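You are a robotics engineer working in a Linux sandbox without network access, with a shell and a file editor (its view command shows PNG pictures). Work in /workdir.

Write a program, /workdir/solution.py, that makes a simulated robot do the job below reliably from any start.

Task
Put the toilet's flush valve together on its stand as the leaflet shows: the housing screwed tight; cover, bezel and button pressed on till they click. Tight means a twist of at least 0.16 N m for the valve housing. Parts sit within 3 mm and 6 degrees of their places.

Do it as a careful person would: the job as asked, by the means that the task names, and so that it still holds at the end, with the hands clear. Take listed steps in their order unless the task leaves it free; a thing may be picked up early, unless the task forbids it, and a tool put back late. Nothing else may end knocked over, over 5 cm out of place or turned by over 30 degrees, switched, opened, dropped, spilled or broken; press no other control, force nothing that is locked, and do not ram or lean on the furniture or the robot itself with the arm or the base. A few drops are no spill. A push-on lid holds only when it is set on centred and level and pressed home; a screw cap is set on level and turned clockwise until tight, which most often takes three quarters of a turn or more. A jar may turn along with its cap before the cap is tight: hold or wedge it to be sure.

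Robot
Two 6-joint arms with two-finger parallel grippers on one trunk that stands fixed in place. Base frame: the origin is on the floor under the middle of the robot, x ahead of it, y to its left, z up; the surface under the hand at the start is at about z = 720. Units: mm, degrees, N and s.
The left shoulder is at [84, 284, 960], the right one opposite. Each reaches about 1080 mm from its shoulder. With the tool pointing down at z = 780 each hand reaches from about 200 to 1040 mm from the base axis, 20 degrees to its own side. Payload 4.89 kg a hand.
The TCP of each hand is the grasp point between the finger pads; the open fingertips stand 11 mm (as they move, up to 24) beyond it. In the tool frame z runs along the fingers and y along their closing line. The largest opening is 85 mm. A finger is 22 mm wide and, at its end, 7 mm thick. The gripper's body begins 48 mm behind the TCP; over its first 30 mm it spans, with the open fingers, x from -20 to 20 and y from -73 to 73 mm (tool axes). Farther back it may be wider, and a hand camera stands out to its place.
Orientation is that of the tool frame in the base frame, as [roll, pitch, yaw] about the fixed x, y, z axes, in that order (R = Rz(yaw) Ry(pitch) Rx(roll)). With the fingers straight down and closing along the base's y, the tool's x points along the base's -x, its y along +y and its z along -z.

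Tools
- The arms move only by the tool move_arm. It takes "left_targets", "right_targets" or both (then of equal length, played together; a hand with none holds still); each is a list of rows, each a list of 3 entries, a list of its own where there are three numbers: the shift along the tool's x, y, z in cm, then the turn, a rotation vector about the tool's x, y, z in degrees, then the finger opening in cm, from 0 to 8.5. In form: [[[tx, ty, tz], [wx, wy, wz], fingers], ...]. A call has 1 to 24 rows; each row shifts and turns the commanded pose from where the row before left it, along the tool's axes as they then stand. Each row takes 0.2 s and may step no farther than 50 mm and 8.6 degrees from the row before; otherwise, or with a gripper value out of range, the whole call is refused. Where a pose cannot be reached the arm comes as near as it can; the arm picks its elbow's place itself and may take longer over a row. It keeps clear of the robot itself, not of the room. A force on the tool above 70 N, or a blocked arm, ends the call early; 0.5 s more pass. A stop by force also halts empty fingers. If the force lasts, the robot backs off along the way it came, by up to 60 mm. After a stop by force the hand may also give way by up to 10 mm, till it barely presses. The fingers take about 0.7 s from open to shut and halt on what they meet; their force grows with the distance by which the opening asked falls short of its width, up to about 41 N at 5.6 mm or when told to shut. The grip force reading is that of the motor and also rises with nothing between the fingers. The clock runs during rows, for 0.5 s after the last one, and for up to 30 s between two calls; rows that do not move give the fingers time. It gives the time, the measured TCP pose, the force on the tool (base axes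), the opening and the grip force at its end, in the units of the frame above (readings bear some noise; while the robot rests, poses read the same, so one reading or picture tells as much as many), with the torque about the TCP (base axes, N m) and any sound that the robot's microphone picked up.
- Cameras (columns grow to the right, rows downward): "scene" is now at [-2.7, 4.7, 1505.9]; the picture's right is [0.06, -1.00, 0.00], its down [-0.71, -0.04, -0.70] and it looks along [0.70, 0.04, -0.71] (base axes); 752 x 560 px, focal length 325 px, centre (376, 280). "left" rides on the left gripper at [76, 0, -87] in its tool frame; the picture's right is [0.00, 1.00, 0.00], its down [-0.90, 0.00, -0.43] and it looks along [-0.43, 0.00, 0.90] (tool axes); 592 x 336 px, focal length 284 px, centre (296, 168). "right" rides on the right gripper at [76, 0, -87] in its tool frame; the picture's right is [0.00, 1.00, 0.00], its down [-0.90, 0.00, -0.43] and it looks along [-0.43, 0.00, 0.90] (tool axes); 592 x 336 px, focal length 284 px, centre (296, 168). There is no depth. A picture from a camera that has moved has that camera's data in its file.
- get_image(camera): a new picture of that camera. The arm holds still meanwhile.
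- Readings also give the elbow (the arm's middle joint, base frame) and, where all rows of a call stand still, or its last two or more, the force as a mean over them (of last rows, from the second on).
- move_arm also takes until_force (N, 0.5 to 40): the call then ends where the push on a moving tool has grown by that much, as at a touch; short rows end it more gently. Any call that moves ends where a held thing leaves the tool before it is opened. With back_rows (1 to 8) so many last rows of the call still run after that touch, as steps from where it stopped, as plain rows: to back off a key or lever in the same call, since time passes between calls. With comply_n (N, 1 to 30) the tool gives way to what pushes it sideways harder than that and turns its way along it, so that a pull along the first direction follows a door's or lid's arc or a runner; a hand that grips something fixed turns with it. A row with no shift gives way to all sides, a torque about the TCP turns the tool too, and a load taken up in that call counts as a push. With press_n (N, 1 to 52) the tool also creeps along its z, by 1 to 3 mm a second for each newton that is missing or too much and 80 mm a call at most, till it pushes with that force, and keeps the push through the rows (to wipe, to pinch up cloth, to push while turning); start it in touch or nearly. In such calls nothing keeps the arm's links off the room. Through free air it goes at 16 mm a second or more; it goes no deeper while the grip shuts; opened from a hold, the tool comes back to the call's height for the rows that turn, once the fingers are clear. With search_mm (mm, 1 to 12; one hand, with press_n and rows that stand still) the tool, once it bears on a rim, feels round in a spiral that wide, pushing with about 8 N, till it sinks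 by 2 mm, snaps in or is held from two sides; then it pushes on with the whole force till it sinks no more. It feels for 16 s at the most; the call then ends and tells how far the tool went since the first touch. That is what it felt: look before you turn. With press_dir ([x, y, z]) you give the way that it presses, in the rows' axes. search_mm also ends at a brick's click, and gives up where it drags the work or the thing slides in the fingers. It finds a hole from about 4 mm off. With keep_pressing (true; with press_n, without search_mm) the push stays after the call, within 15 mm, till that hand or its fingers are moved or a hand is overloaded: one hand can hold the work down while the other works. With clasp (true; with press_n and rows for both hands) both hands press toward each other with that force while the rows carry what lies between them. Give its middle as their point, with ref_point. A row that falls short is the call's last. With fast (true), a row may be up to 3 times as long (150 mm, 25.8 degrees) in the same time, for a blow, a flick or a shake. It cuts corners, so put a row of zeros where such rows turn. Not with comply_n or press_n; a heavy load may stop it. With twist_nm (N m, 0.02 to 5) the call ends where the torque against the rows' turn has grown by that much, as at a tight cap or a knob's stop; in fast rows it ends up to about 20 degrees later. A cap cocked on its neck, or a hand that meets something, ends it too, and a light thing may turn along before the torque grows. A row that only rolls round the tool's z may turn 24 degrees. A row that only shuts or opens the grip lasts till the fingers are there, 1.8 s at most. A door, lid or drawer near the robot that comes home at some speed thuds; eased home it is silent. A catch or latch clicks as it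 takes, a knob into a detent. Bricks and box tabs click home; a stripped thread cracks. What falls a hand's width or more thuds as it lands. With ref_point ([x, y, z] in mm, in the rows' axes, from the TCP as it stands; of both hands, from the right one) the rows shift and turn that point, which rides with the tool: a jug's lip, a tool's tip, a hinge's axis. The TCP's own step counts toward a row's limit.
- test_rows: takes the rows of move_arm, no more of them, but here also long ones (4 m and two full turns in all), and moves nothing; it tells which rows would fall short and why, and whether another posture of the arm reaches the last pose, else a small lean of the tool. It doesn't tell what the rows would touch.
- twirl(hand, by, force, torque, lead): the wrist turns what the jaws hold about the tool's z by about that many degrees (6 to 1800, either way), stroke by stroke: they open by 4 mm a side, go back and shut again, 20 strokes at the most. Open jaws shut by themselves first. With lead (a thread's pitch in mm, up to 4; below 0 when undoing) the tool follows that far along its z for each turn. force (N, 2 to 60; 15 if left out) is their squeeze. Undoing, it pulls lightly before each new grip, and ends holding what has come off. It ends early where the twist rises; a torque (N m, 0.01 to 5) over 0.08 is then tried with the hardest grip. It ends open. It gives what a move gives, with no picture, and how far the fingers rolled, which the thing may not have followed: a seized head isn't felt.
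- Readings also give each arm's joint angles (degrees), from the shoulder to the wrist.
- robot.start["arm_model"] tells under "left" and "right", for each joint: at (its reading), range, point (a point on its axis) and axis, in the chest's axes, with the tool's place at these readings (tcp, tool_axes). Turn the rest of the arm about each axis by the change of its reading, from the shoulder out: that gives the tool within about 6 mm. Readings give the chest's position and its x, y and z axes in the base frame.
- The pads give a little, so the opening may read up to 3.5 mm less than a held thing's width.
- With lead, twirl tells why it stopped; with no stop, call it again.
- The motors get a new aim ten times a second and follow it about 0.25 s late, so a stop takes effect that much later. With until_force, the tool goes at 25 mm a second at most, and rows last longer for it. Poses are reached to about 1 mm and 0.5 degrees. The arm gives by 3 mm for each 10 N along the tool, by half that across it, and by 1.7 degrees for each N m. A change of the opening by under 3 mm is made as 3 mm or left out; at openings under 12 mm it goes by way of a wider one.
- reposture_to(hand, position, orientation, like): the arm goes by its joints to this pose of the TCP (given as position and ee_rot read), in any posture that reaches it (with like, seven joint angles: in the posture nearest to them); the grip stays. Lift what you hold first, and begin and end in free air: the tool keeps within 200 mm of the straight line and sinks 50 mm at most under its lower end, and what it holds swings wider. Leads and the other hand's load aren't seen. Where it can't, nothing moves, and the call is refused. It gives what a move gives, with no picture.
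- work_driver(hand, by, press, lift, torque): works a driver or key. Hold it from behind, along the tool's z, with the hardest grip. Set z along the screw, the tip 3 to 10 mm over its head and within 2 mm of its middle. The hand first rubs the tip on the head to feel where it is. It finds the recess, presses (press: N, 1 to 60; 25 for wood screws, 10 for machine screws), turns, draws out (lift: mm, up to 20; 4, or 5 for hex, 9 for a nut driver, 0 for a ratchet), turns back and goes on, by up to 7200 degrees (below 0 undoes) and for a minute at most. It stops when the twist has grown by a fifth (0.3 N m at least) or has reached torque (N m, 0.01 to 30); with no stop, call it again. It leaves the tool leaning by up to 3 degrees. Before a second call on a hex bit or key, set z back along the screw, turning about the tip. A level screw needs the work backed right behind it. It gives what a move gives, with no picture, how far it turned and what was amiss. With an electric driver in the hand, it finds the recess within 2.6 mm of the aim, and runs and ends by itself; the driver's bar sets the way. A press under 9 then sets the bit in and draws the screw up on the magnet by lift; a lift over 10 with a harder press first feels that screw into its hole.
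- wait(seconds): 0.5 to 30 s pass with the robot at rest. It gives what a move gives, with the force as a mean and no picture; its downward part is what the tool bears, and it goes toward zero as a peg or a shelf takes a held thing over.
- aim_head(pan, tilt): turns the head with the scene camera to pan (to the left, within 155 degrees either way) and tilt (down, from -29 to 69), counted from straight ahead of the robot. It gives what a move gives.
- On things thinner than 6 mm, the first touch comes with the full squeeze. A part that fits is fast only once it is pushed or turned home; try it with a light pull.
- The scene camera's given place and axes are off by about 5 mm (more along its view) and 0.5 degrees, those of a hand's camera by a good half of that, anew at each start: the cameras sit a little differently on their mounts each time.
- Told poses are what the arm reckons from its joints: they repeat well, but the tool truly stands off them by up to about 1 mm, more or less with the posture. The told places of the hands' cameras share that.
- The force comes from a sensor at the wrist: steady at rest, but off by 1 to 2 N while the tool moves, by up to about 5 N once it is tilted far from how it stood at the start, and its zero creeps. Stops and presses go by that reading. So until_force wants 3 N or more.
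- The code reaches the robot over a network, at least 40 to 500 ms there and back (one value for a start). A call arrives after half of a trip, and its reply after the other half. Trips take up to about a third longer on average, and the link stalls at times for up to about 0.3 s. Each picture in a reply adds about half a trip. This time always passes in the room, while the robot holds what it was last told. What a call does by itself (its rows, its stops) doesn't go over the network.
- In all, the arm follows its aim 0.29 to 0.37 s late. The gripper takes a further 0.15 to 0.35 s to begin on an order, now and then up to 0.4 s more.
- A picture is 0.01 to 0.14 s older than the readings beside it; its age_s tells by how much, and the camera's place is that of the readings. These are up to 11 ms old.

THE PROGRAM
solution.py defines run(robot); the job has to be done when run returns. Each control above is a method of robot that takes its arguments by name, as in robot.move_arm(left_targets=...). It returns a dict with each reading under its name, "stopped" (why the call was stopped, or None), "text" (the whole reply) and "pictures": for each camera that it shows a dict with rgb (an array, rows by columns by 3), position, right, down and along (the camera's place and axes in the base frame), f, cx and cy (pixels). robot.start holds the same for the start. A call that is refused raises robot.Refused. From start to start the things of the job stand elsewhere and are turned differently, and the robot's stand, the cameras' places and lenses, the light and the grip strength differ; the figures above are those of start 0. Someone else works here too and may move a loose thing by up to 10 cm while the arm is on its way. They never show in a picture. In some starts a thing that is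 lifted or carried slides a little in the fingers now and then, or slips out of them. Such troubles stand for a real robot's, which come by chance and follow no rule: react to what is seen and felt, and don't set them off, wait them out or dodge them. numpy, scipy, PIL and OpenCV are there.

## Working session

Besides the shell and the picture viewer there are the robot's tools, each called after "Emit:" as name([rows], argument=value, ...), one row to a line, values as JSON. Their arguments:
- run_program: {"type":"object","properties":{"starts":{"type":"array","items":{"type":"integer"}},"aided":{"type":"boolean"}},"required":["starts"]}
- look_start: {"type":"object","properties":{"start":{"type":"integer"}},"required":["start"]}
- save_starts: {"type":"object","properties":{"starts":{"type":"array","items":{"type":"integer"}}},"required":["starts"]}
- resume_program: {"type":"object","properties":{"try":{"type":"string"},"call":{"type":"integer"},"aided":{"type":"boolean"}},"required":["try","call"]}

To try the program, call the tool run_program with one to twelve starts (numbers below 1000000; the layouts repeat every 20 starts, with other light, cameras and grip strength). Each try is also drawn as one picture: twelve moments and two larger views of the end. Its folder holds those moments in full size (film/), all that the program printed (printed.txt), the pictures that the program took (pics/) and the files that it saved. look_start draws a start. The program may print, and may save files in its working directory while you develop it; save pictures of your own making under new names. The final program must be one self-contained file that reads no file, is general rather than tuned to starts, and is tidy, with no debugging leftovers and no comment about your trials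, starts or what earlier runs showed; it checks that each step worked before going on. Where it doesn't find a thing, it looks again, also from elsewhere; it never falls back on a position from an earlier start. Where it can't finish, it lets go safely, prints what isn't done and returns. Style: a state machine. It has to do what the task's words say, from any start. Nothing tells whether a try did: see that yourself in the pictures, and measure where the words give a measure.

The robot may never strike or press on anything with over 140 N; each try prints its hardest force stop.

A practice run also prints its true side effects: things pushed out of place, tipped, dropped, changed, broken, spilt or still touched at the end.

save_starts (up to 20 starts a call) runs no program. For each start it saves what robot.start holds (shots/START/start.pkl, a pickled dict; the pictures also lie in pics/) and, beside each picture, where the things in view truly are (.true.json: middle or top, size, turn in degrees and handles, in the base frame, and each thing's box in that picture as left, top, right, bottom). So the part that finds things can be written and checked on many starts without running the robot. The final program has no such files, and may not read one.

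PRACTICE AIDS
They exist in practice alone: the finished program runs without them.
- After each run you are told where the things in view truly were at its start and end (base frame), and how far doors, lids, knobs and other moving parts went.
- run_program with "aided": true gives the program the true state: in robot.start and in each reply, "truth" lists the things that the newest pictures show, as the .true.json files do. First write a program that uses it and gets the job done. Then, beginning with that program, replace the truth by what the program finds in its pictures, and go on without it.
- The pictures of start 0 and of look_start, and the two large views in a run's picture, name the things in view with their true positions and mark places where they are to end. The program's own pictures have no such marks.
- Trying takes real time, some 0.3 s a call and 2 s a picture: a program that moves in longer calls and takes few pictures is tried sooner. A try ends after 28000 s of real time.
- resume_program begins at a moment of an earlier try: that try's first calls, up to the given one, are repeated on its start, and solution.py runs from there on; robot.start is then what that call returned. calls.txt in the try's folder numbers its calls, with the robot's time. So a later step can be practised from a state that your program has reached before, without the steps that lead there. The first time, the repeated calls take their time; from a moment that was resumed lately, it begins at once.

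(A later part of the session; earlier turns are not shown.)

```bash
cd /workdir && cat src/c_vis.py src/d_hand.py
```

```text
# ------------------------------------------------------------------------------------------ vision

def sample(image, uv):
    """Bilinear samples of an image at pixel places of any shape (..., 2)."""
    flat = uv.reshape(-1, 2).astype(np.float32)
    count = len(flat)
    flat = np.concatenate([flat, np.zeros((512 - count % 512, 2), np.float32)]).reshape(-1, 512, 2)
    out = cv2.remap(image, flat, None, cv2.INTER_LINEAR, borderMode=cv2.BORDER_CONSTANT)
    return out.reshape(-1, *image.shape[2:])[:count].reshape(*uv.shape[:-1], *image.shape[2:])


def tip_reach(opening):
    """How far the fingertips stand beyond the TCP at an opening."""
    return math.sqrt(57.15 ** 2 - (opening / 2 - 5.5) ** 2) - 32.55


def finger_boxes(opening):
    """Opposite corners, in the tool's frame, of boxes round the fingers and their links."""
    half, tip = opening / 2, tip_reach(opening)
    boxes = np.array([[(-12.5, half - 1, tip - 39), (12.5, half + 14, tip + 1.5)],
                      [(-19, half + 1, -75), (19, half + 36, tip - 36)]])
    return np.concatenate([boxes, boxes * [1, -1, 1]])


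class View:
    """A picture of a hand's camera, with its colours and edges and the place of the fingers in it."""

    def __init__(self, picture, tool, opening, mount):
        self.told = Pose(picture["position"], np.c_[picture["right"], picture["down"], picture["along"]])
        self.f = picture["f"]
        self.middle = np.array([picture["cx"], picture["cy"]]) - 0.5
        self.tool, self.opening = tool, opening
        self.remount(mount)
        rgb = picture["rgb"].astype(np.float32)
        self.size = np.array(rgb.shape[1::-1])

        colour = cv2.GaussianBlur(rgb, (0, 0), 1.0) + 4.0
        greenish = colour[(colour[..., 1] > colour[..., 0]) & (colour[..., 1] > 1.05 * colour[..., 2])]
        level = np.log(colour / np.median(greenish if len(greenish) else colour.reshape(-1, 3), 0))
        shade = np.dstack([level[..., 0] - level[..., 1], level[..., 2] - level[..., 1], level.mean(2)])
        self.tints = {name: ((shade > low) & (shade < high)).all(2).astype(np.float32)
                      for name, (low, high) in TINTS.items()}

        tone = cv2.GaussianBlur(np.sqrt(rgb * (100.0 / max(np.median(rgb), 20.0)) + 12.0), (0, 0), 0.8)
        self.du = cv2.Sobel(tone, cv2.CV_32F, 1, 0, scale=1 / 8)
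        self.dv = cv2.Sobel(tone, cv2.CV_32F, 0, 1, scale=1 / 8)
        uu, vv, uv = (self.du ** 2).sum(2), (self.dv ** 2).sum(2), (self.du * self.dv).sum(2)
        self.grain = max(float(np.sqrt(np.quantile(uu + vv, 0.3))), 0.02)
        lines = np.dstack([uu - vv, 2 * uv]) / (uu + vv + (4.0 * self.grain) ** 2)[..., None]
        self.lines = cv2.GaussianBlur(lines, (0, 0), 1.0)

    def remount(self, mount):
        """Corrects the told camera by a shift and a turn in its own axes."""
        self.camera = self.told @ Pose(mount[:3], turn(mount[3:]))
        self.eye = self.camera.place

    def project(self, points):
        q = self.camera.inner(points)
        return self.middle + self.f * q[..., :2] / np.maximum(q[..., 2:], 1.0)

    def normals(self, points, tangents):
        d = self.project(points + 0.3 * tangents) - self.project(points)
        d /= np.linalg.norm(d, axis=-1, keepdims=True) + 1e-9
        return np.stack([-d[..., 1], d[..., 0]], -1)

    def shows(self, points, screens=()):
        """Which points lie within the picture, behind neither the fingers nor the screens (shape, pose)."""
        uv = self.project(points)
        free = ((uv > 3) & (uv < self.size - 4)).all(-1)
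        eye = self.tool.inner(self.eye)
        ray = self.tool.inner(points) - eye
        for box in finger_boxes(self.opening):
            enter, leave = slab(eye, ray, *box)
            free &= enter.max(-1) >= np.minimum(leave.min(-1), 1.0)
        for shape, pose in screens:
            free &= ~shape.hides(pose.inner(points), pose.inner(self.eye))
        return free

    def outline(self, shape, pose, screens=()):
        """The edges of a shape that the picture shows, in the shape's frame, and their share of all."""
        points, tangents = shape.edges(pose.inner(self.eye))
        free = self.shows(pose.outer(points), screens)
        return points[free], tangents[free], free.mean()

    def nearest_edges(self, uv, normals, reach):
        """For each place, the way along its normal to an edge of like direction, and that edge's weight."""
        steps = np.arange(-reach - 0.5, reach + 0.51, 0.5)
        at = uv[:, None] + steps[None, :, None] * normals[:, None]
        du, dv = sample(self.du, at), sample(self.dv, at)
        nu, nv = normals[:, 0, None, None], normals[:, 1, None, None]
        across = np.linalg.norm(du * nu + dv * nv, axis=-1)
        along = np.linalg.norm(du * nv - dv * nu, axis=-1)
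        mid, before, after = across[:, 1:-1], across[:, :-2], across[:, 2:]
        peak = (mid >= before) & (mid > after) & (mid > 2.0 * along[:, 1:-1]) & (mid > 2.2 * self.grain)
        strength = peak * mid / (mid + 6.0 * self.grain)
        best = (strength * np.exp(-(steps[1:-1] / reach) ** 2)).argmax(1)
        i = np.arange(len(uv))
        a, b, c = before[i, best], mid[i, best], after[i, best]
        shift = 0.25 * (a - c) / np.minimum(a - 2 * b + c, -1e-6)
        return steps[1:-1][best] + np.clip(shift, -0.25, 0.25), strength[i, best]

    def merit(self, shape, pose, screens=()):
        """How well edges and colour bear out that the shape stands at a pose, from 0 to 1."""
        points, tangents, share = self.outline(shape, pose, screens)
        skin = pose.outer(shape.skin[~shape.hides(shape.skin, pose.inner(self.eye))])
        skin = skin[self.shows(skin, screens)]
        if len(points) < 30:
            return 0.0
        points = pose.outer(points)
        way, weight = self.nearest_edges(self.project(points), self.normals(points, tangents @ pose.R.T), 1.5)
        colour = sample(self.tints[shape.tint], self.project(skin)).mean() if len(skin) else 1.0
        return np.mean((weight > 0) & (np.abs(way) < 1.1)) * min(1.0, colour / 0.5) * min(1.0, share / 0.35)

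    def on_paper(self, shape, pose):
        """Whether paper lies all round a thing, as it does round the leaflet's drawings."""
        ring = circle(shape.radius + 12, 0, 24)[0] + pose.outer(shape.middle)
        return sample(self.tints["white"], self.project(ring)).mean() > 0.55

    def scores(self, shape, R, places):
        """A quick, tolerant merit for many neighbouring places of a shape, all with one orientation."""
        centre = Pose(places.mean(0), R)
        eye = centre.inner(self.eye)
        skin = shape.skin[~shape.hides(shape.skin, eye)] @ R.T
        colour = np.ones(len(places))
        if len(skin):
            colour = sample(self.tints[shape.tint], self.project(places[:, None] + skin)).mean(1)
        scores = np.zeros(len(places))
        likely = colour > 0.3
        if likely.any():
            points, tangents = (part[::3] @ R.T for part in shape.edges(eye))
            nu, nv = self.normals(centre.place + points, tangents).T
            lines = sample(self.lines, self.project(places[likely, None] + points))
            agreement = (lines[..., 0] * (nu ** 2 - nv ** 2) + lines[..., 1] * 2 * nu * nv).mean(1)
            scores[likely] = agreement * np.minimum(1.0, colour[likely] / 0.5)
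        return scores


def settle(outlines, spread, reaches=(4, 3, 2, 1.5, 1.5)):
    """Fits small unknowns, of about the given spread, so that outlines fall on the pictures' edges.

    outlines(x) gives a list of (view, points, tangents) in the base frame."""
    spread = np.array(spread, float)
    x = np.zeros(len(spread))
    for reach in reaches:
        targets = []
        for view, points, tangents in outlines(x):
            uv, normals = view.project(points), view.normals(points, tangents)
            way, weight = view.nearest_edges(uv, normals, reach)
            targets.append((uv + way[:, None] * normals, normals, weight))
        weight = np.concatenate([target[2] for target in targets])

        def misses(y):
            return np.concatenate([((view.project(points) - goal) * normals).sum(1)
                                   for (view, points, _), (goal, normals, _) in zip(outlines(y), targets)])

        miss = misses(x)
        slope = np.stack([(misses(x + 0.01 * e) - miss) / 0.01 for e in np.eye(len(x))], 1)
        step = np.zeros(len(x))
        for _ in range(4):
            w = weight / (1 + ((miss + slope @ step) / (0.3 * reach)) ** 2)
            step = -np.linalg.solve(slope.T @ (slope * w[:, None]) + np.diag(spread ** -2.0),
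                                    slope.T @ (w * miss) + x / spread ** 2)
        x = x + step
    return x


# Spreads for fit: shifts along three axes, then turns about them. IN_THE_JAWS is in the tool's axes.
ON_A_LEVEL = (4, 4, 0.01, 0.01, 0.01, 4)
UPRIGHT = (4, 4, 2, 0.01, 0.01, 4)
ANYHOW = (4, 4, 2, 2, 2, 4)
IN_THE_JAWS = (3, 1, 2, 0.5, 3, 2)


def fit(view, shape, pose, spread, screens=()):
    """Refines a pose of a shape. Gives the pose and its merit."""
    points, tangents, _ = view.outline(shape, pose, screens)
    pivot, axes = pose.outer(shape.middle), view.tool.R if spread is IN_THE_JAWS else np.eye(3)

    def moved(x):
        return pose.turned(axes @ x[3:], pivot).shifted(axes @ x[:3])

    def outlines(x):
        trial = moved(x)
        return [(view, trial.outer(points), tangents @ trial.R.T)]

    found = moved(settle(outlines, spread))
    return found, view.merit(shape, found, screens)


def scan(view, shape, guesses, reach, spread, screens=(), count=3):
    """Slides each guessed pose over its level, up to reach either way, and refines the best places.

    Gives (pose, merit) pairs, the best first."""
    peaks = []
    for guess in guesses:
        step = 1.7 * (view.eye[2] - guess.place[2] - shape.height / 2) / view.f
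        line = np.arange(-math.ceil(reach / step), math.ceil(reach / step) + 1) * step
        places = guess.place + np.stack(np.meshgrid(line, line, [0.0]), -1).reshape(-1, 3)
        middles = places + guess.R @ shape.middle
        places = places[view.shows(middles)]
        tiles = np.round((places - guess.place) / 50) @ [1, 1000, 0]
        for tile in np.unique(tiles):
            near = places[tiles == tile]
            scores = view.scores(shape, guess.R, near)
            if scores.max() > 0.1:
                peaks.append((scores.max(), Pose(near[scores.argmax()], guess.R)))
    peaks.sort(key=lambda peak: -peak[0])
    found = [fit(view, shape, pose, spread, screens) for _, pose in peaks[:count]]
    return sorted(found, key=lambda pair: -pair[1])


def yawed(shape, place):
    """Upright poses of a shape at a place, in all the yaws that look different."""
    return [Pose(place, turn(yaw * UP)) for yaw in (range(-30, 30, 10) if shape.nuts else [0])]


# ------------------------------------------------------------------------------------------- hands

WIDE = 85.0
TRAVEL = TABLE + 215.0      # height of the TCP of an empty hand on its way
STILL = (np.zeros(3), np.zeros(3))
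GRIPPER_BODY = np.array([[(-20, -73, -78), (20, 73, -48)], [(-45, -45, -250), (45, 45, -78)],
                         [(0, -26, -130), (104, 26, -66)]], float)


class Mishap(Exception):
    """A move did not end as planned."""


def room(tool, opening, points):
    """The least distance between points and the gripper on its way along its fingers to a pose."""
    boxes = np.concatenate([finger_boxes(opening), GRIPPER_BODY])
    low, high = boxes.min(1), boxes.max(1)
    low[:, 2] = -300
    local = tool.inner(points)[:, None]
    outside = np.maximum(low - local, local - high)
    return (np.linalg.norm(np.maximum(outside, 0), axis=2) + np.minimum(outside.max(2), 0)).min()


def roomiest(tools, opening, things):
    """The first of the tool's poses that keeps well clear of the things (shape, pose), else the best."""
    if not things:
        return tools[0]
    points = np.vstack([pose.outer(shape.hull) for shape, pose in things])
    return max(tools, key=lambda tool: min(room(tool, opening, points), 6.0))


class Hand:
    """One arm with its gripper and its camera."""

    def __init__(self, robot, side):
        self.robot, self.side = robot, side
        self.outward = 1 if side == "left" else -1
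        self.shoulder = np.array([84.0, 284.0 * self.outward])
        self.reply = robot.start
        self.opening = WIDE
        self.mount = np.zeros(6)
        self.clicks = 0

    def reading(self, name):
        return np.array(self.reply[f"{self.side}_{name}"], float)

    @property
    def pose(self):
        return Pose(self.reading("position"),
                    Rotation.from_euler("xyz", self.reading("ee_rot"), degrees=True).as_matrix())

    @property
    def yaw(self):
        return yaw_and_lean(self.pose.R)[0]

    @property
    def holding(self):
        return self.reading("width") > self.opening + 2.5

    def view(self, reply):
        return View(reply["pictures"][self.side], self.pose, float(self.reading("width")), self.mount)

    def look(self):
        return self.view(self.robot.get_image(camera=self.side))

    def play(self, steps, **options):
        """Plays steps, each a shift and a turn in the tool's axes. Tells whether they were stopped."""
        rows = [[(shift / 10).tolist(), twist.tolist(), self.opening / 10] for shift, twist in steps]
        for first in range(0, len(rows), 24):
            self.reply = self.robot.move_arm(**{f"{self.side}_targets": rows[first:first + 24]}, **options)
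            self.clicks += any(sound in str(self.reply.get("heard")) for sound in ("snap", "click"))
            if self.reply["stopped"]:
                return True
        return False

    def steps_through(self, goals, stride=45.0):
        """Steps on straight lines from the present pose through the goals."""
        steps, here = [], self.pose
        for goal in goals:
            (yaw, lean), (last_yaw, last_lean) = yaw_and_lean(here.R), yaw_and_lean(goal.R)
            way, R = goal.place - here.place, here.R
            count = math.ceil(max(np.linalg.norm(way) / stride, 1e-6,
                                  math.hypot(last_yaw - yaw, np.linalg.norm(last_lean - lean)) / 7.0))
            for share in np.arange(1, count + 1) / count:
                after = attitude(yaw + share * (last_yaw - yaw), lean + share * (last_lean - lean))
                steps.append((way @ R / count, turn_of(R.T @ after)))
                R = after
            here = goal
        return steps

    def move(self, *goals, stride=45.0, within=3.0):
        """Moves through free air and comes to rest at the last goal."""
        if self.play(self.steps_through(goals, stride) + [STILL]):
            raise Mishap(self.reply["stopped"])
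        for _ in range(2):
            miss = np.linalg.norm(self.pose.place - goals[-1].place)
            if within < miss < 30:
                self.play(self.steps_through(goals[-1:], stride) + [STILL])
        if np.linalg.norm(self.pose.place - goals[-1].place) > max(within, 4.0):
            raise Mishap(f"the {self.side} hand cannot reach {goals[-1].place.round()}")

    def travel(self, goal, height=TRAVEL, within=3.0):
        """Goes up to a height, across, and from there to the goal."""
        here = self.pose
        way = [Pose(at_height(here.place, height), here.R)] if here.place[2] < height - 3 else []
        if goal.place[2] < height - 3:
            way.append(Pose(at_height(goal.place, height), goal.R))
        self.move(*way, goal, within=within)

    def feel(self, shift, force=6.0):
        """Goes slowly by a shift, or until it touches something. Tells whether it did."""
        return self.play(self.steps_through([self.pose.shifted(shift)], 3.0), until_force=force)

    def set_opening(self, opening):
        if opening != self.opening:
            self.opening = opening
            self.play([STILL] * 2)

    def roll(self, angle, stride, rise=0.0, **options):
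        """Draws back by rise and turns about the fingers' axis, clockwise. Tells whether it was stopped."""
        count = max(math.ceil(abs(angle) / stride), 1)
        back = [(-UP * rise, np.zeros(3))] if rise else []
        return self.play(back + [(np.zeros(3), UP * angle / count)] * count + [STILL], **options)

    def ease_off(self):
        """Takes back the push that a pressing call has left behind."""
        for _ in range(3):
            push = self.reading("ft_force")[2]
            if push > 4:
                self.play([(-UP * (0.55 * push + 1.0), np.zeros(3)), STILL])

    def park(self):
        goal = Pose([540, 400 * self.outward, TRAVEL + 25], FINGERS_DOWN)
        if gap(self.pose.place, goal.place) > 10:
            self.travel(goal, within=10)
```

```bash
cd /workdir && cat src/e_job.py
```

```text
# ----------------------------------------------------------------------------------------- the job

class State(Enum):
    SURVEY = auto()         # find the stand
    CALIBRATE = auto()      # measure on the stand how the hands' cameras sit
    SEEK = auto()           # find the next part
    GRIP = auto()
    CARRY = auto()          # bring it over the stand and line it up
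    INSERT = auto()
    SCREW = auto()
    RELEASE = auto()
    CHECK = auto()          # see that it sits in its place
    PRESS = auto()
    ADVANCE = auto()        # go on to the leaflet's next step
    RECOVER = auto()        # after a move that was stopped or fell short
    GIVE_UP = auto()
    CLEAR = auto()          # take the hands away
    END = auto()


MOST_VISITS = 14            # to one state for one part
SURE = 0.55                 # merits
LIKELY = 0.42
TIGHT = 0.30                # twist at the wrist, with a margin for friction over the 0.16 that is asked
NUDGES = ((0, 0), (0, 0), (1.3, 0), (-1.3, 0), (0, 1.3), (0, -1.3))


class Job:
    def __init__(self, robot):
        self.robot = robot
        self.hands = [Hand(robot, "right"), Hand(robot, "left")]
        self.hand = None            # the hand at work
        self.calibrated = []
        self.stand = None
        self.fitted = 0             # how many of the leaflet's parts are home
        self.loose = {}             # where the others were last seen
        self.refuted = []           # places where the present part only seemed to be
        self.hold = None            # pose of the held part in the tool's frame
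        self.placed = self.screwed = self.clicked = False
        self.counts = Counter()

    def run(self):
        state = State.SURVEY
        while state is not State.END:
            self.counts[state] += 1
            if self.counts[state] > MOST_VISITS:
                state = {State.GIVE_UP: State.CLEAR, State.CLEAR: State.END}.get(state, State.GIVE_UP)
                continue
            try:
                state = getattr(self, state.name.lower())()
            except (Mishap, self.robot.Refused) as trouble:
                print(f"{state.name.lower()}: {trouble}")
                state = state if state in (State.GIVE_UP, State.CLEAR) else State.RECOVER
        missing = [part.name for part in LEAFLET[self.fitted:]]
        print("Not done: " + ", ".join(missing) if missing else "The flush valve is put together.")

    # What is known of the bench

    @property
    def part(self):
        return LEAFLET[self.fitted]

    def in_place(self, foot, stand=None):
        """The pose of a part on the stand's axis with its foot at a height."""
        stand = stand or self.stand
        return Pose(at_height(stand.place, foot), stand.R)

    def assembly(self, stand=None, more=0):
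        return [(part.shape, self.in_place(part.home, stand)) for part in LEAFLET[:self.fitted + more]]

    def held(self):
        return [(self.part.shape, self.hand.pose @ self.hold)] if self.hold else []

    def others(self):
        return [(part.shape, pose) for part, pose in self.loose.items() if part is not self.part]

    def obstacles(self):
        return [(STAND, self.stand), *self.assembly(), *self.others()]

    def skyline(self, start, end, margin):
        """The height of the highest thing within a margin of a way."""
        line = np.linspace(start, end, 25)
        return max([BOARD + 20] + [shape.span(pose)[1] for shape, pose in self.obstacles()
                                   if min(gap(place, pose.place) for place in line) < margin + shape.radius])

    def use(self, hand):
        for other in self.hands:
            if other is not hand:
                other.park()
        self.hand = hand

    def use_hand_for(self, place):
        """Takes the hand that best reaches both a place and the stand."""
        self.use(min(self.hands, key=lambda hand: max(gap(hand.shoulder, place), gap(hand.shoulder, self.stand.place))
                     - 40 * (hand is self.hand)))

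    def look_from(self, place, height=TRAVEL):
        """A picture from above a place, or from as near it as the arm gets."""
        reach = gap(self.hand.shoulder, place)
        place = self.hand.shoulder + (place[:2] - self.hand.shoulder) * min(1.0, 830 / reach)
        self.hand.travel(Pose(at_height(place, height), FINGERS_DOWN), max(height, TRAVEL), within=10)
        return self.hand.look()

    def spot_stand(self, view, reach=130):
        """Looks for the stand round its last place. Tells whether it was found."""
        shape = STAND_RIM if self.fitted else STAND
        spread = ON_A_LEVEL if self.hand in self.calibrated else UPRIGHT
        finds = scan(view, shape, yawed(shape, self.stand.place), reach, spread, self.held())
        for guess in [self.stand] + [pose for pose, _ in finds]:
            screens = self.assembly(guess, self.placed) + self.held()
            pose, merit = fit(view, shape, fit(view, shape, guess, spread, screens)[0], spread, screens)
            if merit > SURE:
                self.stand = Pose(at_height(pose.place, TABLE), self.stand.R if self.fitted else pose.R)
                return True
        return False

    def find_stand(self):
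        """Looks for the stand from high up and from several places. Gives the picture that shows it."""
        for shift in ((0, 0), (-80, 0), (70, 0), (-40, 120), (-40, -120)):
            view = self.look_from(self.stand.place[:2] + shift, TRAVEL + 40)
            if self.spot_stand(view, 200):
                return view
        raise Mishap("the stand is not to be seen")

    def take_stock(self, view):
        """Notes the loose parts that a picture shows. Gives their poses."""
        self.spot_stand(view)
        things = [(STAND, self.stand), *self.assembly()]
        finds = [(merit, part, pose) for part in LEAFLET[self.fitted:] for pose, merit in
                 scan(view, part.shape, yawed(part.shape, at_height(view.eye, part.stored)), 380, UPRIGHT, count=4)]
        seen = {}
        for merit, part, pose in sorted(finds, key=lambda find: -find[0]):
            if merit < LIKELY or part in seen or view.on_paper(part.shape, pose):
                continue
            if part is self.part and any(gap(pose.place, place) < 12 for place in self.refuted):
                continue
            if any(gap(pose.place, other.place) < 0.8 * (part.shape.radius + shape.radius) for shape, other in things[1:]):
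                continue
            if view.merit(part.shape, pose, things) > LIKELY:
                seen[part] = pose
                things.append((part.shape, pose))
        self.loose.update(seen)
        return seen

    def regard_hold(self, view):
        """Measures how the held part sits in the fingers. Tells whether the picture shows it there."""
        shape, expected = self.part.shape, view.tool @ self.hold
        pads = view.tool.outer(UP * (tip_reach(view.opening) - 8))
        guesses = [expected.turned(view.tool.R[:, 1] * tilt, pads).shifted(view.tool.R @ (across, 0, along))
                   for tilt in (0, -9, 9, -18, 18) for across in (0, -3, 3) for along in (0, 4)]
        pose, merit = fit(view, shape, expected, IN_THE_JAWS)
        if merit < 0.85:
            rough = sorted(guesses[1:], key=lambda guess: -view.scores(shape, guess.R, guess.place[None])[0])
            for guess in rough[:4]:
                other, other_merit = fit(view, shape, guess, IN_THE_JAWS)
                if other_merit > merit + 0.05:
                    pose, merit = other, other_merit
        if merit > LIKELY:
            self.hold = view.tool.inverse() @ pose
        return merit > LIKELY

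    def tool_for(self, foot, yaw=0.0):
        """The tool's pose that puts the held part upright on the stand's axis, its foot at a height."""
        R = attitude(yaw, -lean_to(attitude(yaw) @ self.hold.axis))
        if self.part.shape.nuts:
            R = turn(((self.stand.yaw - Pose(UP, R @ self.hold.R).yaw + 30) % 60 - 30) * UP) @ R
        return Pose(at_height(self.stand.place, foot) - R @ self.hold.place, R)

    def entry(self):
        """The height at which the foot of a part is still clear of the valve."""
        return max(shape.span(pose)[1] for shape, pose in [(STAND, self.stand), *self.assembly()]) + 8

    # The states

    def survey(self):
        def views():
            if self.counts[State.SURVEY] == 1:
                yield from (hand.view(self.robot.start) for hand in self.hands)
            for x, y in ((600, -80), (600, 120), (450, -200), (450, 200), (740, -200), (740, 200)):
                self.use(self.hands[y > 0])
                yield self.look_from(np.array([x, y]), TRAVEL + 80)

        for view in views():
            for pose, merit in scan(view, STAND, yawed(STAND, at_height(view.eye, TABLE)), 420, UPRIGHT)[:1]:
                if merit > SURE:
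                    self.stand = Pose(at_height(pose.place, TABLE), pose.R)
                    return State.CALIBRATE
        return State.GIVE_UP

    def calibrate(self):
        hand = self.hands[len(self.calibrated)]
        self.use(hand)
        views = [self.find_stand()]
        rough = self.stand
        for yaw in (60, 0, -60):
            hand.move(Pose(at_height(rough.place, TABLE + 75), attitude(yaw)))
            views.append(hand.look())
        edges = [view.outline(STAND, rough)[:2] for view in views]

        def placed(x):
            return rough.turned(x[2] * UP, rough.place).shifted([x[0], x[1], 0])

        def outlines(x):
            pose = placed(x)
            for view in views:
                view.remount(x[3:])
            return [(view, pose.outer(points), tangents @ pose.R.T) for view, (points, tangents) in zip(views, edges)]

        x = settle(outlines, (5, 5, 5, 3, 3, 6, 0.5, 0.5, 0.5), (12, 10, 8, 6, 4, 3, 2, 1.5, 1.5))
        outlines(x)
        if min(view.merit(STAND, placed(x)) for view in views) < SURE:
            return State.CALIBRATE
        self.stand, hand.mount = placed(x), x[3:]
        self.calibrated.append(hand)
        self.take_stock(views[0])
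        return State.SEEK if len(self.calibrated) == len(self.hands) else State.CALIBRATE

    def seek(self):
        last = self.loose.pop(self.part, None)
        grid = [self.stand.place[:2] + (x, y) for x in (-30, -190, 110) for y in (220, -220, 0, 420, -420)]
        places = [last.place[:2] - (15, 0)] + sorted(grid, key=lambda place: gap(place, last.place)) if last else grid
        for place in places:
            self.use_hand_for(place)
            pose = self.take_stock(self.look_from(place)).get(self.part)
            if pose:
                return State.GRIP if last and gap(pose.place, last.place) < 12 else State.SEEK
        return State.GIVE_UP

    def grip(self):
        part, hand = self.part, self.hand
        opening = part.width + (7 if part.off_centre else 20)

        def tool_at(pose, yaw):
            R = attitude(yaw)
            return Pose(pose.place + R[:, 1] * part.off_centre + UP * (part.tip + tip_reach(part.width)), R)

        pose = self.loose[part]
        tool = roomiest([tool_at(pose, yaw) for yaw in (0, 20, -20, 40, -40, 60, -60, 85, -85)], opening, self.obstacles())
        yaw = yaw_and_lean(tool.R)[0]
        hover = max(self.skyline(pose.place, pose.place, 62), part.shape.span(pose)[1]) + 12 + tip_reach(opening)
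        hand.set_opening(WIDE)
        hand.travel(Pose(at_height(tool.place, hover), tool.R), hand.pose.place[2])
        view = hand.look()
        guesses = [Pose(at_height(pose.place, level), pose.R) for level in sorted({TABLE, BOARD, part.stored})]
        finds = scan(view, part.shape, guesses, 14, UPRIGHT, self.obstacles())
        if not finds or finds[0][1] < LIKELY:
            self.counts["doubts"] += 1
            if self.counts["doubts"] % 2 == 0:
                self.refuted.append(pose.place)
            return State.SEEK
        pose = finds[0][0]
        level = min(guesses, key=lambda guess: abs(guess.place[2] - pose.place[2])).place[2]
        if abs(level - pose.place[2]) < 3:
            ray = pose.outer(part.shape.middle) - view.eye
            pose, _ = fit(view, part.shape, pose.shifted(ray * (level - pose.place[2]) / ray[2]), ON_A_LEVEL,
                          self.obstacles())
        self.loose[part] = pose
        tool = tool_at(pose, yaw)
        hand.opening = opening
        hand.move(Pose(at_height(tool.place, hover), tool.R), within=0.9)
        if hand.feel(tool.place - hand.pose.place) and hand.pose.place[2] > tool.place[2] + 2:
            return State.SEEK
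        hand.set_opening(part.width - (6 if part.off_centre else 8))
        self.hold = hand.pose.inverse() @ pose
        if hand.holding and hand.reading("width") < part.width + 3 and self.regard_hold(hand.look()):
            return State.CARRY
        self.hold = None
        hand.set_opening(opening)
        return State.SEEK

    def carry(self):
        hand, entry = self.hand, self.entry()
        yaws = (0, 60, -60) if self.part.shape.nuts else (0, 30, -30, 60, -60)
        seated = roomiest([self.tool_for(self.part.touch, yaw) for yaw in yaws], self.part.width + 20, self.others())
        yaw = yaw_and_lean(seated.R)[0]
        goal = self.tool_for(entry + 4, yaw)
        goal.place[2] = max(goal.place[2], TABLE + 125)
        height = max(self.skyline(hand.pose.place, goal.place, 70) + 15 + self.tool_for(0).place[2], goal.place[2])
        if gap(hand.pose.place, goal.place) < 10:
            height = goal.place[2]
        hand.travel(goal, height)
        if not hand.holding:
            return State.RECOVER
        view = hand.look()
        if not self.regard_hold(view):
            return State.RECOVER
        before = self.stand
        if not self.spot_stand(view):
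            self.find_stand()
            return State.CARRY
        if gap(before.place, self.stand.place) > 5 or gap(self.tool_for(entry, yaw).place, goal.place) > 5:
            return State.CARRY
        nudge = NUDGES[self.counts[State.INSERT] % len(NUDGES)]
        hand.move(self.tool_for(entry - 3, yaw).shifted([*nudge, 0]), within=0.9)
        return State.INSERT

    def insert(self):
        hand, part = self.hand, self.part
        start, clicks = hand.pose, hand.clicks

        def excess():
            return (hand.pose @ self.hold).place[2] - part.touch

        touched = hand.feel(-UP * (excess() + 6))
        self.clicked = hand.clicks > clicks
        if not hand.holding:
            return State.RECOVER
        if touched and -3.5 < excess() < 2.5:
            return State.SCREW if part.finish == "screw" else State.RELEASE
        hand.move(start, stride=10)
        return State.CARRY

    def screw(self):
        hand = self.hand
        grip = Pose(at_height(self.stand.place, TABLE + 112.5), attitude(110))
        turned = twist = 0.0
        for _ in range(5):
            hand.set_opening(self.part.width + 17)
            self.hold = None
            hand.roll(hand.yaw - 110, 22, rise=8.0)
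            hand.move(grip, within=0.9)
            hand.set_opening(0.0)
            if not self.part.width - 9 < hand.reading("width") < self.part.width + 3:
                return State.RELEASE
            idle = hand.reading("ft_torque")[2]
            while hand.yaw > -107:
                start = hand.yaw
                if turned < 380:
                    stopped = hand.roll(min(start + 110, 400 - turned), 15, press_n=8, twist_nm=0.25)
                else:
                    stopped = hand.roll(min(start + 110, np.clip((TIGHT + 0.04 - twist) / 0.013, 3, 20)), 7, press_n=8)
                turned = max(turned + start - hand.yaw, 380 * stopped)
                twist = hand.reading("ft_torque")[2] - idle
                if twist >= TIGHT:
                    self.screwed = True
                    print(f"{self.part.name}: tight at {twist:.2f} N m after {turned:.0f} degrees")
                    return State.RELEASE
        return State.RELEASE

    def release(self):
        part, hand = self.part, self.hand
        hand.set_opening(part.width + (6 if part.off_centre else 20))
        self.hold = None
        hand.ease_off()
        top = max(self.entry(), part.home + part.shape.height + 8)
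        hand.move(Pose(at_height(hand.pose.place, top + 8 + tip_reach(hand.opening)), hand.pose.R), stride=20)
        return State.CHECK

    def check(self):
        part, hand = self.part, self.hand
        self.placed = True
        top = max(self.entry(), part.home + part.shape.height + 8) + 35
        hand.opening = WIDE
        for shift in ((20, 0, 0), (55, 0, 30), (-10, 0, 60)):
            goal = Pose(at_height(self.stand.place, top) + shift, FINGERS_DOWN)
            hand.travel(goal, TRAVEL if gap(hand.pose.place, goal.place) > 80 else goal.place[2], within=10)
            view = hand.look()
            if not self.spot_stand(view):
                view = self.find_stand()
            home = self.in_place(part.home)
            pose, merit = fit(view, part.shape, home, ANYHOW, [(STAND, self.stand), *self.assembly()])
            if merit > LIKELY and gap(pose.place, home.place) < 3 and abs(pose.place[2] - part.home) < 4.5 and pose.tilt < 8:
                if part.finish == "screw" and not self.screwed:
                    return State.SCREW
                return State.PRESS if part.finish == "click" and not self.clicked else State.ADVANCE
        self.placed = False
        return State.SEEK

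    def press(self):
        part, hand = self.part, self.hand
        opening, bearing = part.press
        reach = tip_reach(opening)
        hand.opening = float(opening)
        hand.move(Pose(at_height(self.stand.place, max(self.entry(), part.touch + part.shape.height + 8) + reach),
                       FINGERS_DOWN), stride=15, within=0.9)
        start, clicks = hand.pose, hand.clicks
        touched = hand.feel(UP * (part.home + bearing + reach - 4 - start.place[2]), 4.0)
        if touched and abs(hand.pose.place[2] - reach - bearing - part.touch) < 3:
            for force in (22, 36, 52, 52):
                if hand.clicks == clicks:
                    hand.play([STILL] * 5, press_n=force)
            hand.ease_off()
        self.clicked = hand.clicks > clicks
        hand.move(start)
        if not self.clicked:
            return State.CHECK
        print(f"{part.name}: clicked")
        return State.ADVANCE

    def advance(self):
        print(f"{self.part.name}: fitted")
        self.loose.pop(self.part, None)
        self.fitted += 1
        self.refuted, self.placed, self.clicked = [], False, False
        self.counts.clear()
        return State.SEEK if self.fitted < len(LEAFLET) else State.CLEAR

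    def recover(self):
        hand = self.hand
        if len(self.calibrated) < len(self.hands):
            return State.SURVEY
        hand.play([STILL] * 2)
        if self.hold and hand.holding:
            return State.CARRY
        lost, self.hold = self.hold, None
        hand.ease_off()
        hand.travel(Pose(at_height(hand.pose.place, max(TRAVEL, hand.pose.place[2])), attitude(hand.yaw)), within=10)
        if lost:
            print(f"{self.part.name}: slipped out of the fingers")
            self.loose[self.part] = Pose(at_height(hand.pose.place, TABLE))
        return State.CHECK if self.counts[State.CARRY] else State.SEEK

    def give_up(self):
        if self.hold and self.hand.holding:
            hand = self.hand
            R = attitude(hand.yaw, -lean_to(attitude(hand.yaw) @ self.hold.axis))
            spot = self.loose[self.part].place
            hand.travel(Pose(at_height(spot, self.skyline(spot, spot, 70) + 10) - R @ self.hold.place, R),
                        self.entry() + 10 - (R @ self.hold.place)[2])
            hand.feel(UP * (TABLE - 3 - (hand.pose @ self.hold).place[2]))
            hand.set_opening(self.part.width + (6 if self.part.off_centre else 20))
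            self.hold = None
        return State.CLEAR

    def clear(self):
        for hand in self.hands:
            hand.ease_off()
            hand.park()
        return State.END


def run(robot):
    Job(robot).run()
```

```bash
cd /workdir && cat dev/dbg.py dev/off.py dev/mont.py dev/lg.sh; ls runs; ls
```

```text
# ======================================================================= DEV ONLY
import pickle as _pk
np.set_printoptions(precision=2, suppress=True, linewidth=220)
_D = dict(n=0, job=None, state='', truth={})
def _log(*a):
    with open('log.txt', 'a') as f: print(*a, file=f)
def _truth(r):
    T = r.get('truth')
    if not T: return {}
    T = T['things'] if isinstance(T, dict) else T
    T = {t['name']: t for t in T}; _D['truth'].update(T); return T
def _tr(T, name):
    t = T.get(name)
    return '' if not t else 'TRUE %s yaw %s tilt %s z %s' % (t['centre'], t.get('yaw'), t.get('tilt'), t.get('foot_top_z'))
_play = Hand.play
def _play2(self, steps, **o):
    r = _play(self, steps, **o); R = self.reply; J = _D['job']
    yaw, lean = yaw_and_lean(self.pose.R)
    _log('   %6.1f %s n%d w%.0f %s -> %s yaw %.1f lean %s F %s Tz %.2f w %.1f' % (R['time_s'], self.side[0], len(steps), self.opening, o or '', self.pose.place, yaw, lean[:2].round(1), self.reading('ft_force'), self.reading('ft_torque')[2], self.reading('width')),
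         (R['stopped'] or '').split(';')[0][-45:], R.get('heard') or '', _tr(_truth(R), J.part.name) if J.fitted < 9 else '')
    return r
Hand.play = _play2
_view = Hand.view
def _view2(self, reply):
    v = _view(self, reply); J = _D['job']; T = _truth(reply)
    name = 'v%03d_%s_%s' % (_D['n'], _D['state'], J.part.name.split()[1] if J.fitted < 9 else 'end'); _D['n'] += 1
    P = dict(reply['pictures'][self.side]); P.update(tcp=self.pose.place, R=self.pose.R, width=float(self.reading('width')), mount=self.mount, side=self.side, truth=T, fitted=J.fitted,
        stand=J.stand and (J.stand.place, J.stand.R), hold=J.hold and (J.hold.place, J.hold.R), loose={p.name: (q.place, q.R) for p, q in J.loose.items()})
    _pk.dump(P, open(name + '.pkl', 'wb'))
    _log('   PIC', name, _tr(T, J.part.name) if J.fitted < 9 else '', '| stand', _tr(T, 'valve stand')[:40]); return v
Hand.view = _view2
def _ps(p): return '%s tilt %.1f yaw %.1f' % (p.place, p.tilt, p.yaw)
_names = {id(p.shape): p.name for p in LEAFLET}; 
_fit = fit
def fit(view, shape, pose, spread, screens=()):
    r = _fit(view, shape, pose, spread, screens); _D.setdefault('fits', []).append((shape, r)); return r
def _wrap(name, state):
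    f = getattr(Job, name)
    def g(self, *a, **k):
        _D['job'] = self; n0 = len(_D.setdefault('fits', []))
        if state:
            _D['fits'] = []; n0 = 0
            _D['state'] = name; _log(name.upper(), self.part.name if self.fitted < 9 else '')
        r = f(self, *a, **k)
        best = lambda sh: max([x for s, x in _D['fits'][n0:] if s is sh] or [(Pose([0, 0, 0]), 0)], key=lambda x: x[1])
        if name == 'spot_stand': _log('      stand', r, _ps(self.stand), '%.2f' % _D['fits'][-1][1][1])
        if name == 'regard_hold': _log('      hold', r, self.hold.place, 'axis', self.hold.axis, '%.2f' % best(self.part.shape)[1], 'world', _ps(self.hand.pose @ self.hold))
        if name == 'take_stock': _log('      stock', '; '.join('%s %s %.2f' % (p.name.split()[1], q.place.round(0), a[0].merit(p.shape, q)) for p, q in r.items()))
        if name == 'check': b = best(self.part.shape); _log('      check', _ps(b[0]), '%.2f' % b[1])
        if name == 'grip' and self.part in self.loose: _log('      gripped at', _ps(self.loose[self.part]))
        if name == 'calibrate': _log('      mount', self.hand.mount.round(3).tolist(), _ps(self.stand))
        return r
    setattr(Job, name, g)
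for _s in State:
    if _s is not State.END: _wrap(_s.name.lower(), True)
for _n in ('spot_stand', 'regard_hold', 'take_stock'): _wrap(_n, False)
"""offline helpers: load the sources and saved views"""
import sys,pickle,glob,json,time
for f in 'a_geo b_parts c_vis d_hand e_job'.split(): exec(open(f'/workdir/src/{f}.py').read())
np.set_printoptions(precision=2,suppress=True,linewidth=220)
PARTS={p.name.split()[1]:p for p in LEAFLET}
def load(f,mount=None):
    P=pickle.load(open(f,'rb'))
    v=View(P,Pose(P['tcp'],P['R']),P['width'],P['mount'] if mount is None else np.array(mount)); v.P=P
    return v
def draw(v,things,scale=2,screens=()):
    im=cv2.resize(np.ascontiguousarray(v.P['rgb'][:,:,::-1]),None,fx=scale,fy=scale,interpolation=cv2.INTER_CUBIC)
    for sh,pose in things:
        p,t,_=v.outline(sh,pose,screens)
        if not len(p): continue
        q=pose.outer(p); uv=v.project(q); way,w=v.nearest_edges(uv,v.normals(q,t@pose.R.T),1.5)
        for a,ok in zip(uv,(w>0)&(abs(way)<1.1)): cv2.circle(im,tuple(np.round((a+.5)*scale-.5).astype(int).tolist()),1,(0,255,0) if ok else (0,0,255),-1)
    return im
def ps(p): return '%s tilt %.1f yaw %.1f' % (p.place, p.tilt, p.yaw)
import sys,pickle,numpy as np,cv2
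def load(f):
    if f.endswith('.pkl'): return pickle.load(open(f,'rb'))['rgb'][:,:,::-1]
    return cv2.imread(f)
def mont(files,out,cols=3,scale=1.0,rot=False,crop=None):
    ims=[]
    for f in files:
        im=load(f)
        if crop: im=im[crop[1]:crop[3],crop[0]:crop[2]]
        if rot: im=im[::-1,::-1]
        im=cv2.resize(np.ascontiguousarray(im),None,fx=scale,fy=scale,interpolation=cv2.INTER_CUBIC)
        cv2.putText(im,f.split('/')[-1][:-4],(3,12),0,0.45,(0,255,255),1)
        ims.append(im)
    h=max(i.shape[0] for i in ims);w=max(i.shape[1] for i in ims)
    rows=(len(ims)+cols-1)//cols
    W=np.zeros((rows*h,cols*w,3),np.uint8)
    for k,i in enumerate(ims): W[(k//cols)*h:(k//cols)*h+i.shape[0],(k%cols)*w:(k%cols)*w+i.shape[1]]=i
    cv2.imwrite(out,W)
if __name__=='__main__':
    import argparse
    a=argparse.ArgumentParser();a.add_argument('files',nargs='+');a.add_argument('-o',default='/workdir/pics/m.jpg');a.add_argument('-c',type=int,default=3);a.add_argument('-s',type=float,default=1);a.add_argument('-r',action='store_true');a.add_argument('--crop',type=int,nargs=4)
    a=a.parse_args();mont(a.files,a.o,a.c,a.s,a.r,a.crop)
#!/bin/bash
sed -e 's/| stand TRUE.*//' -e 's/lean \[[^]]*\] //' -e 's/  */ /g' -e 's/e on the tool changed by as much as was asked/TOUCH/' -e "s/{'until_force': /{uf/" -e 's/\.0\b//g' -e 's/Tz -\?0.0[012] //' $1/log.txt | cut -c1-${2:-190}
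002_start1
003_start6
004_start6
005_start0
006_start0
007_start0
008_start0
009_start0
010_start0
011_start2
012_start0
013_start0
014_start0
015_start0
016_start0
016_start5
017_start0
018_start1
018_start2
019_start1
019_start2
020_start10
020_start11
020_start12
020_start13
020_start14
020_start3
020_start4
020_start5
020_start6
020_start7
020_start8
020_start9
build.sh
dev
pics
runs
shots
solution.py
src
start0
```

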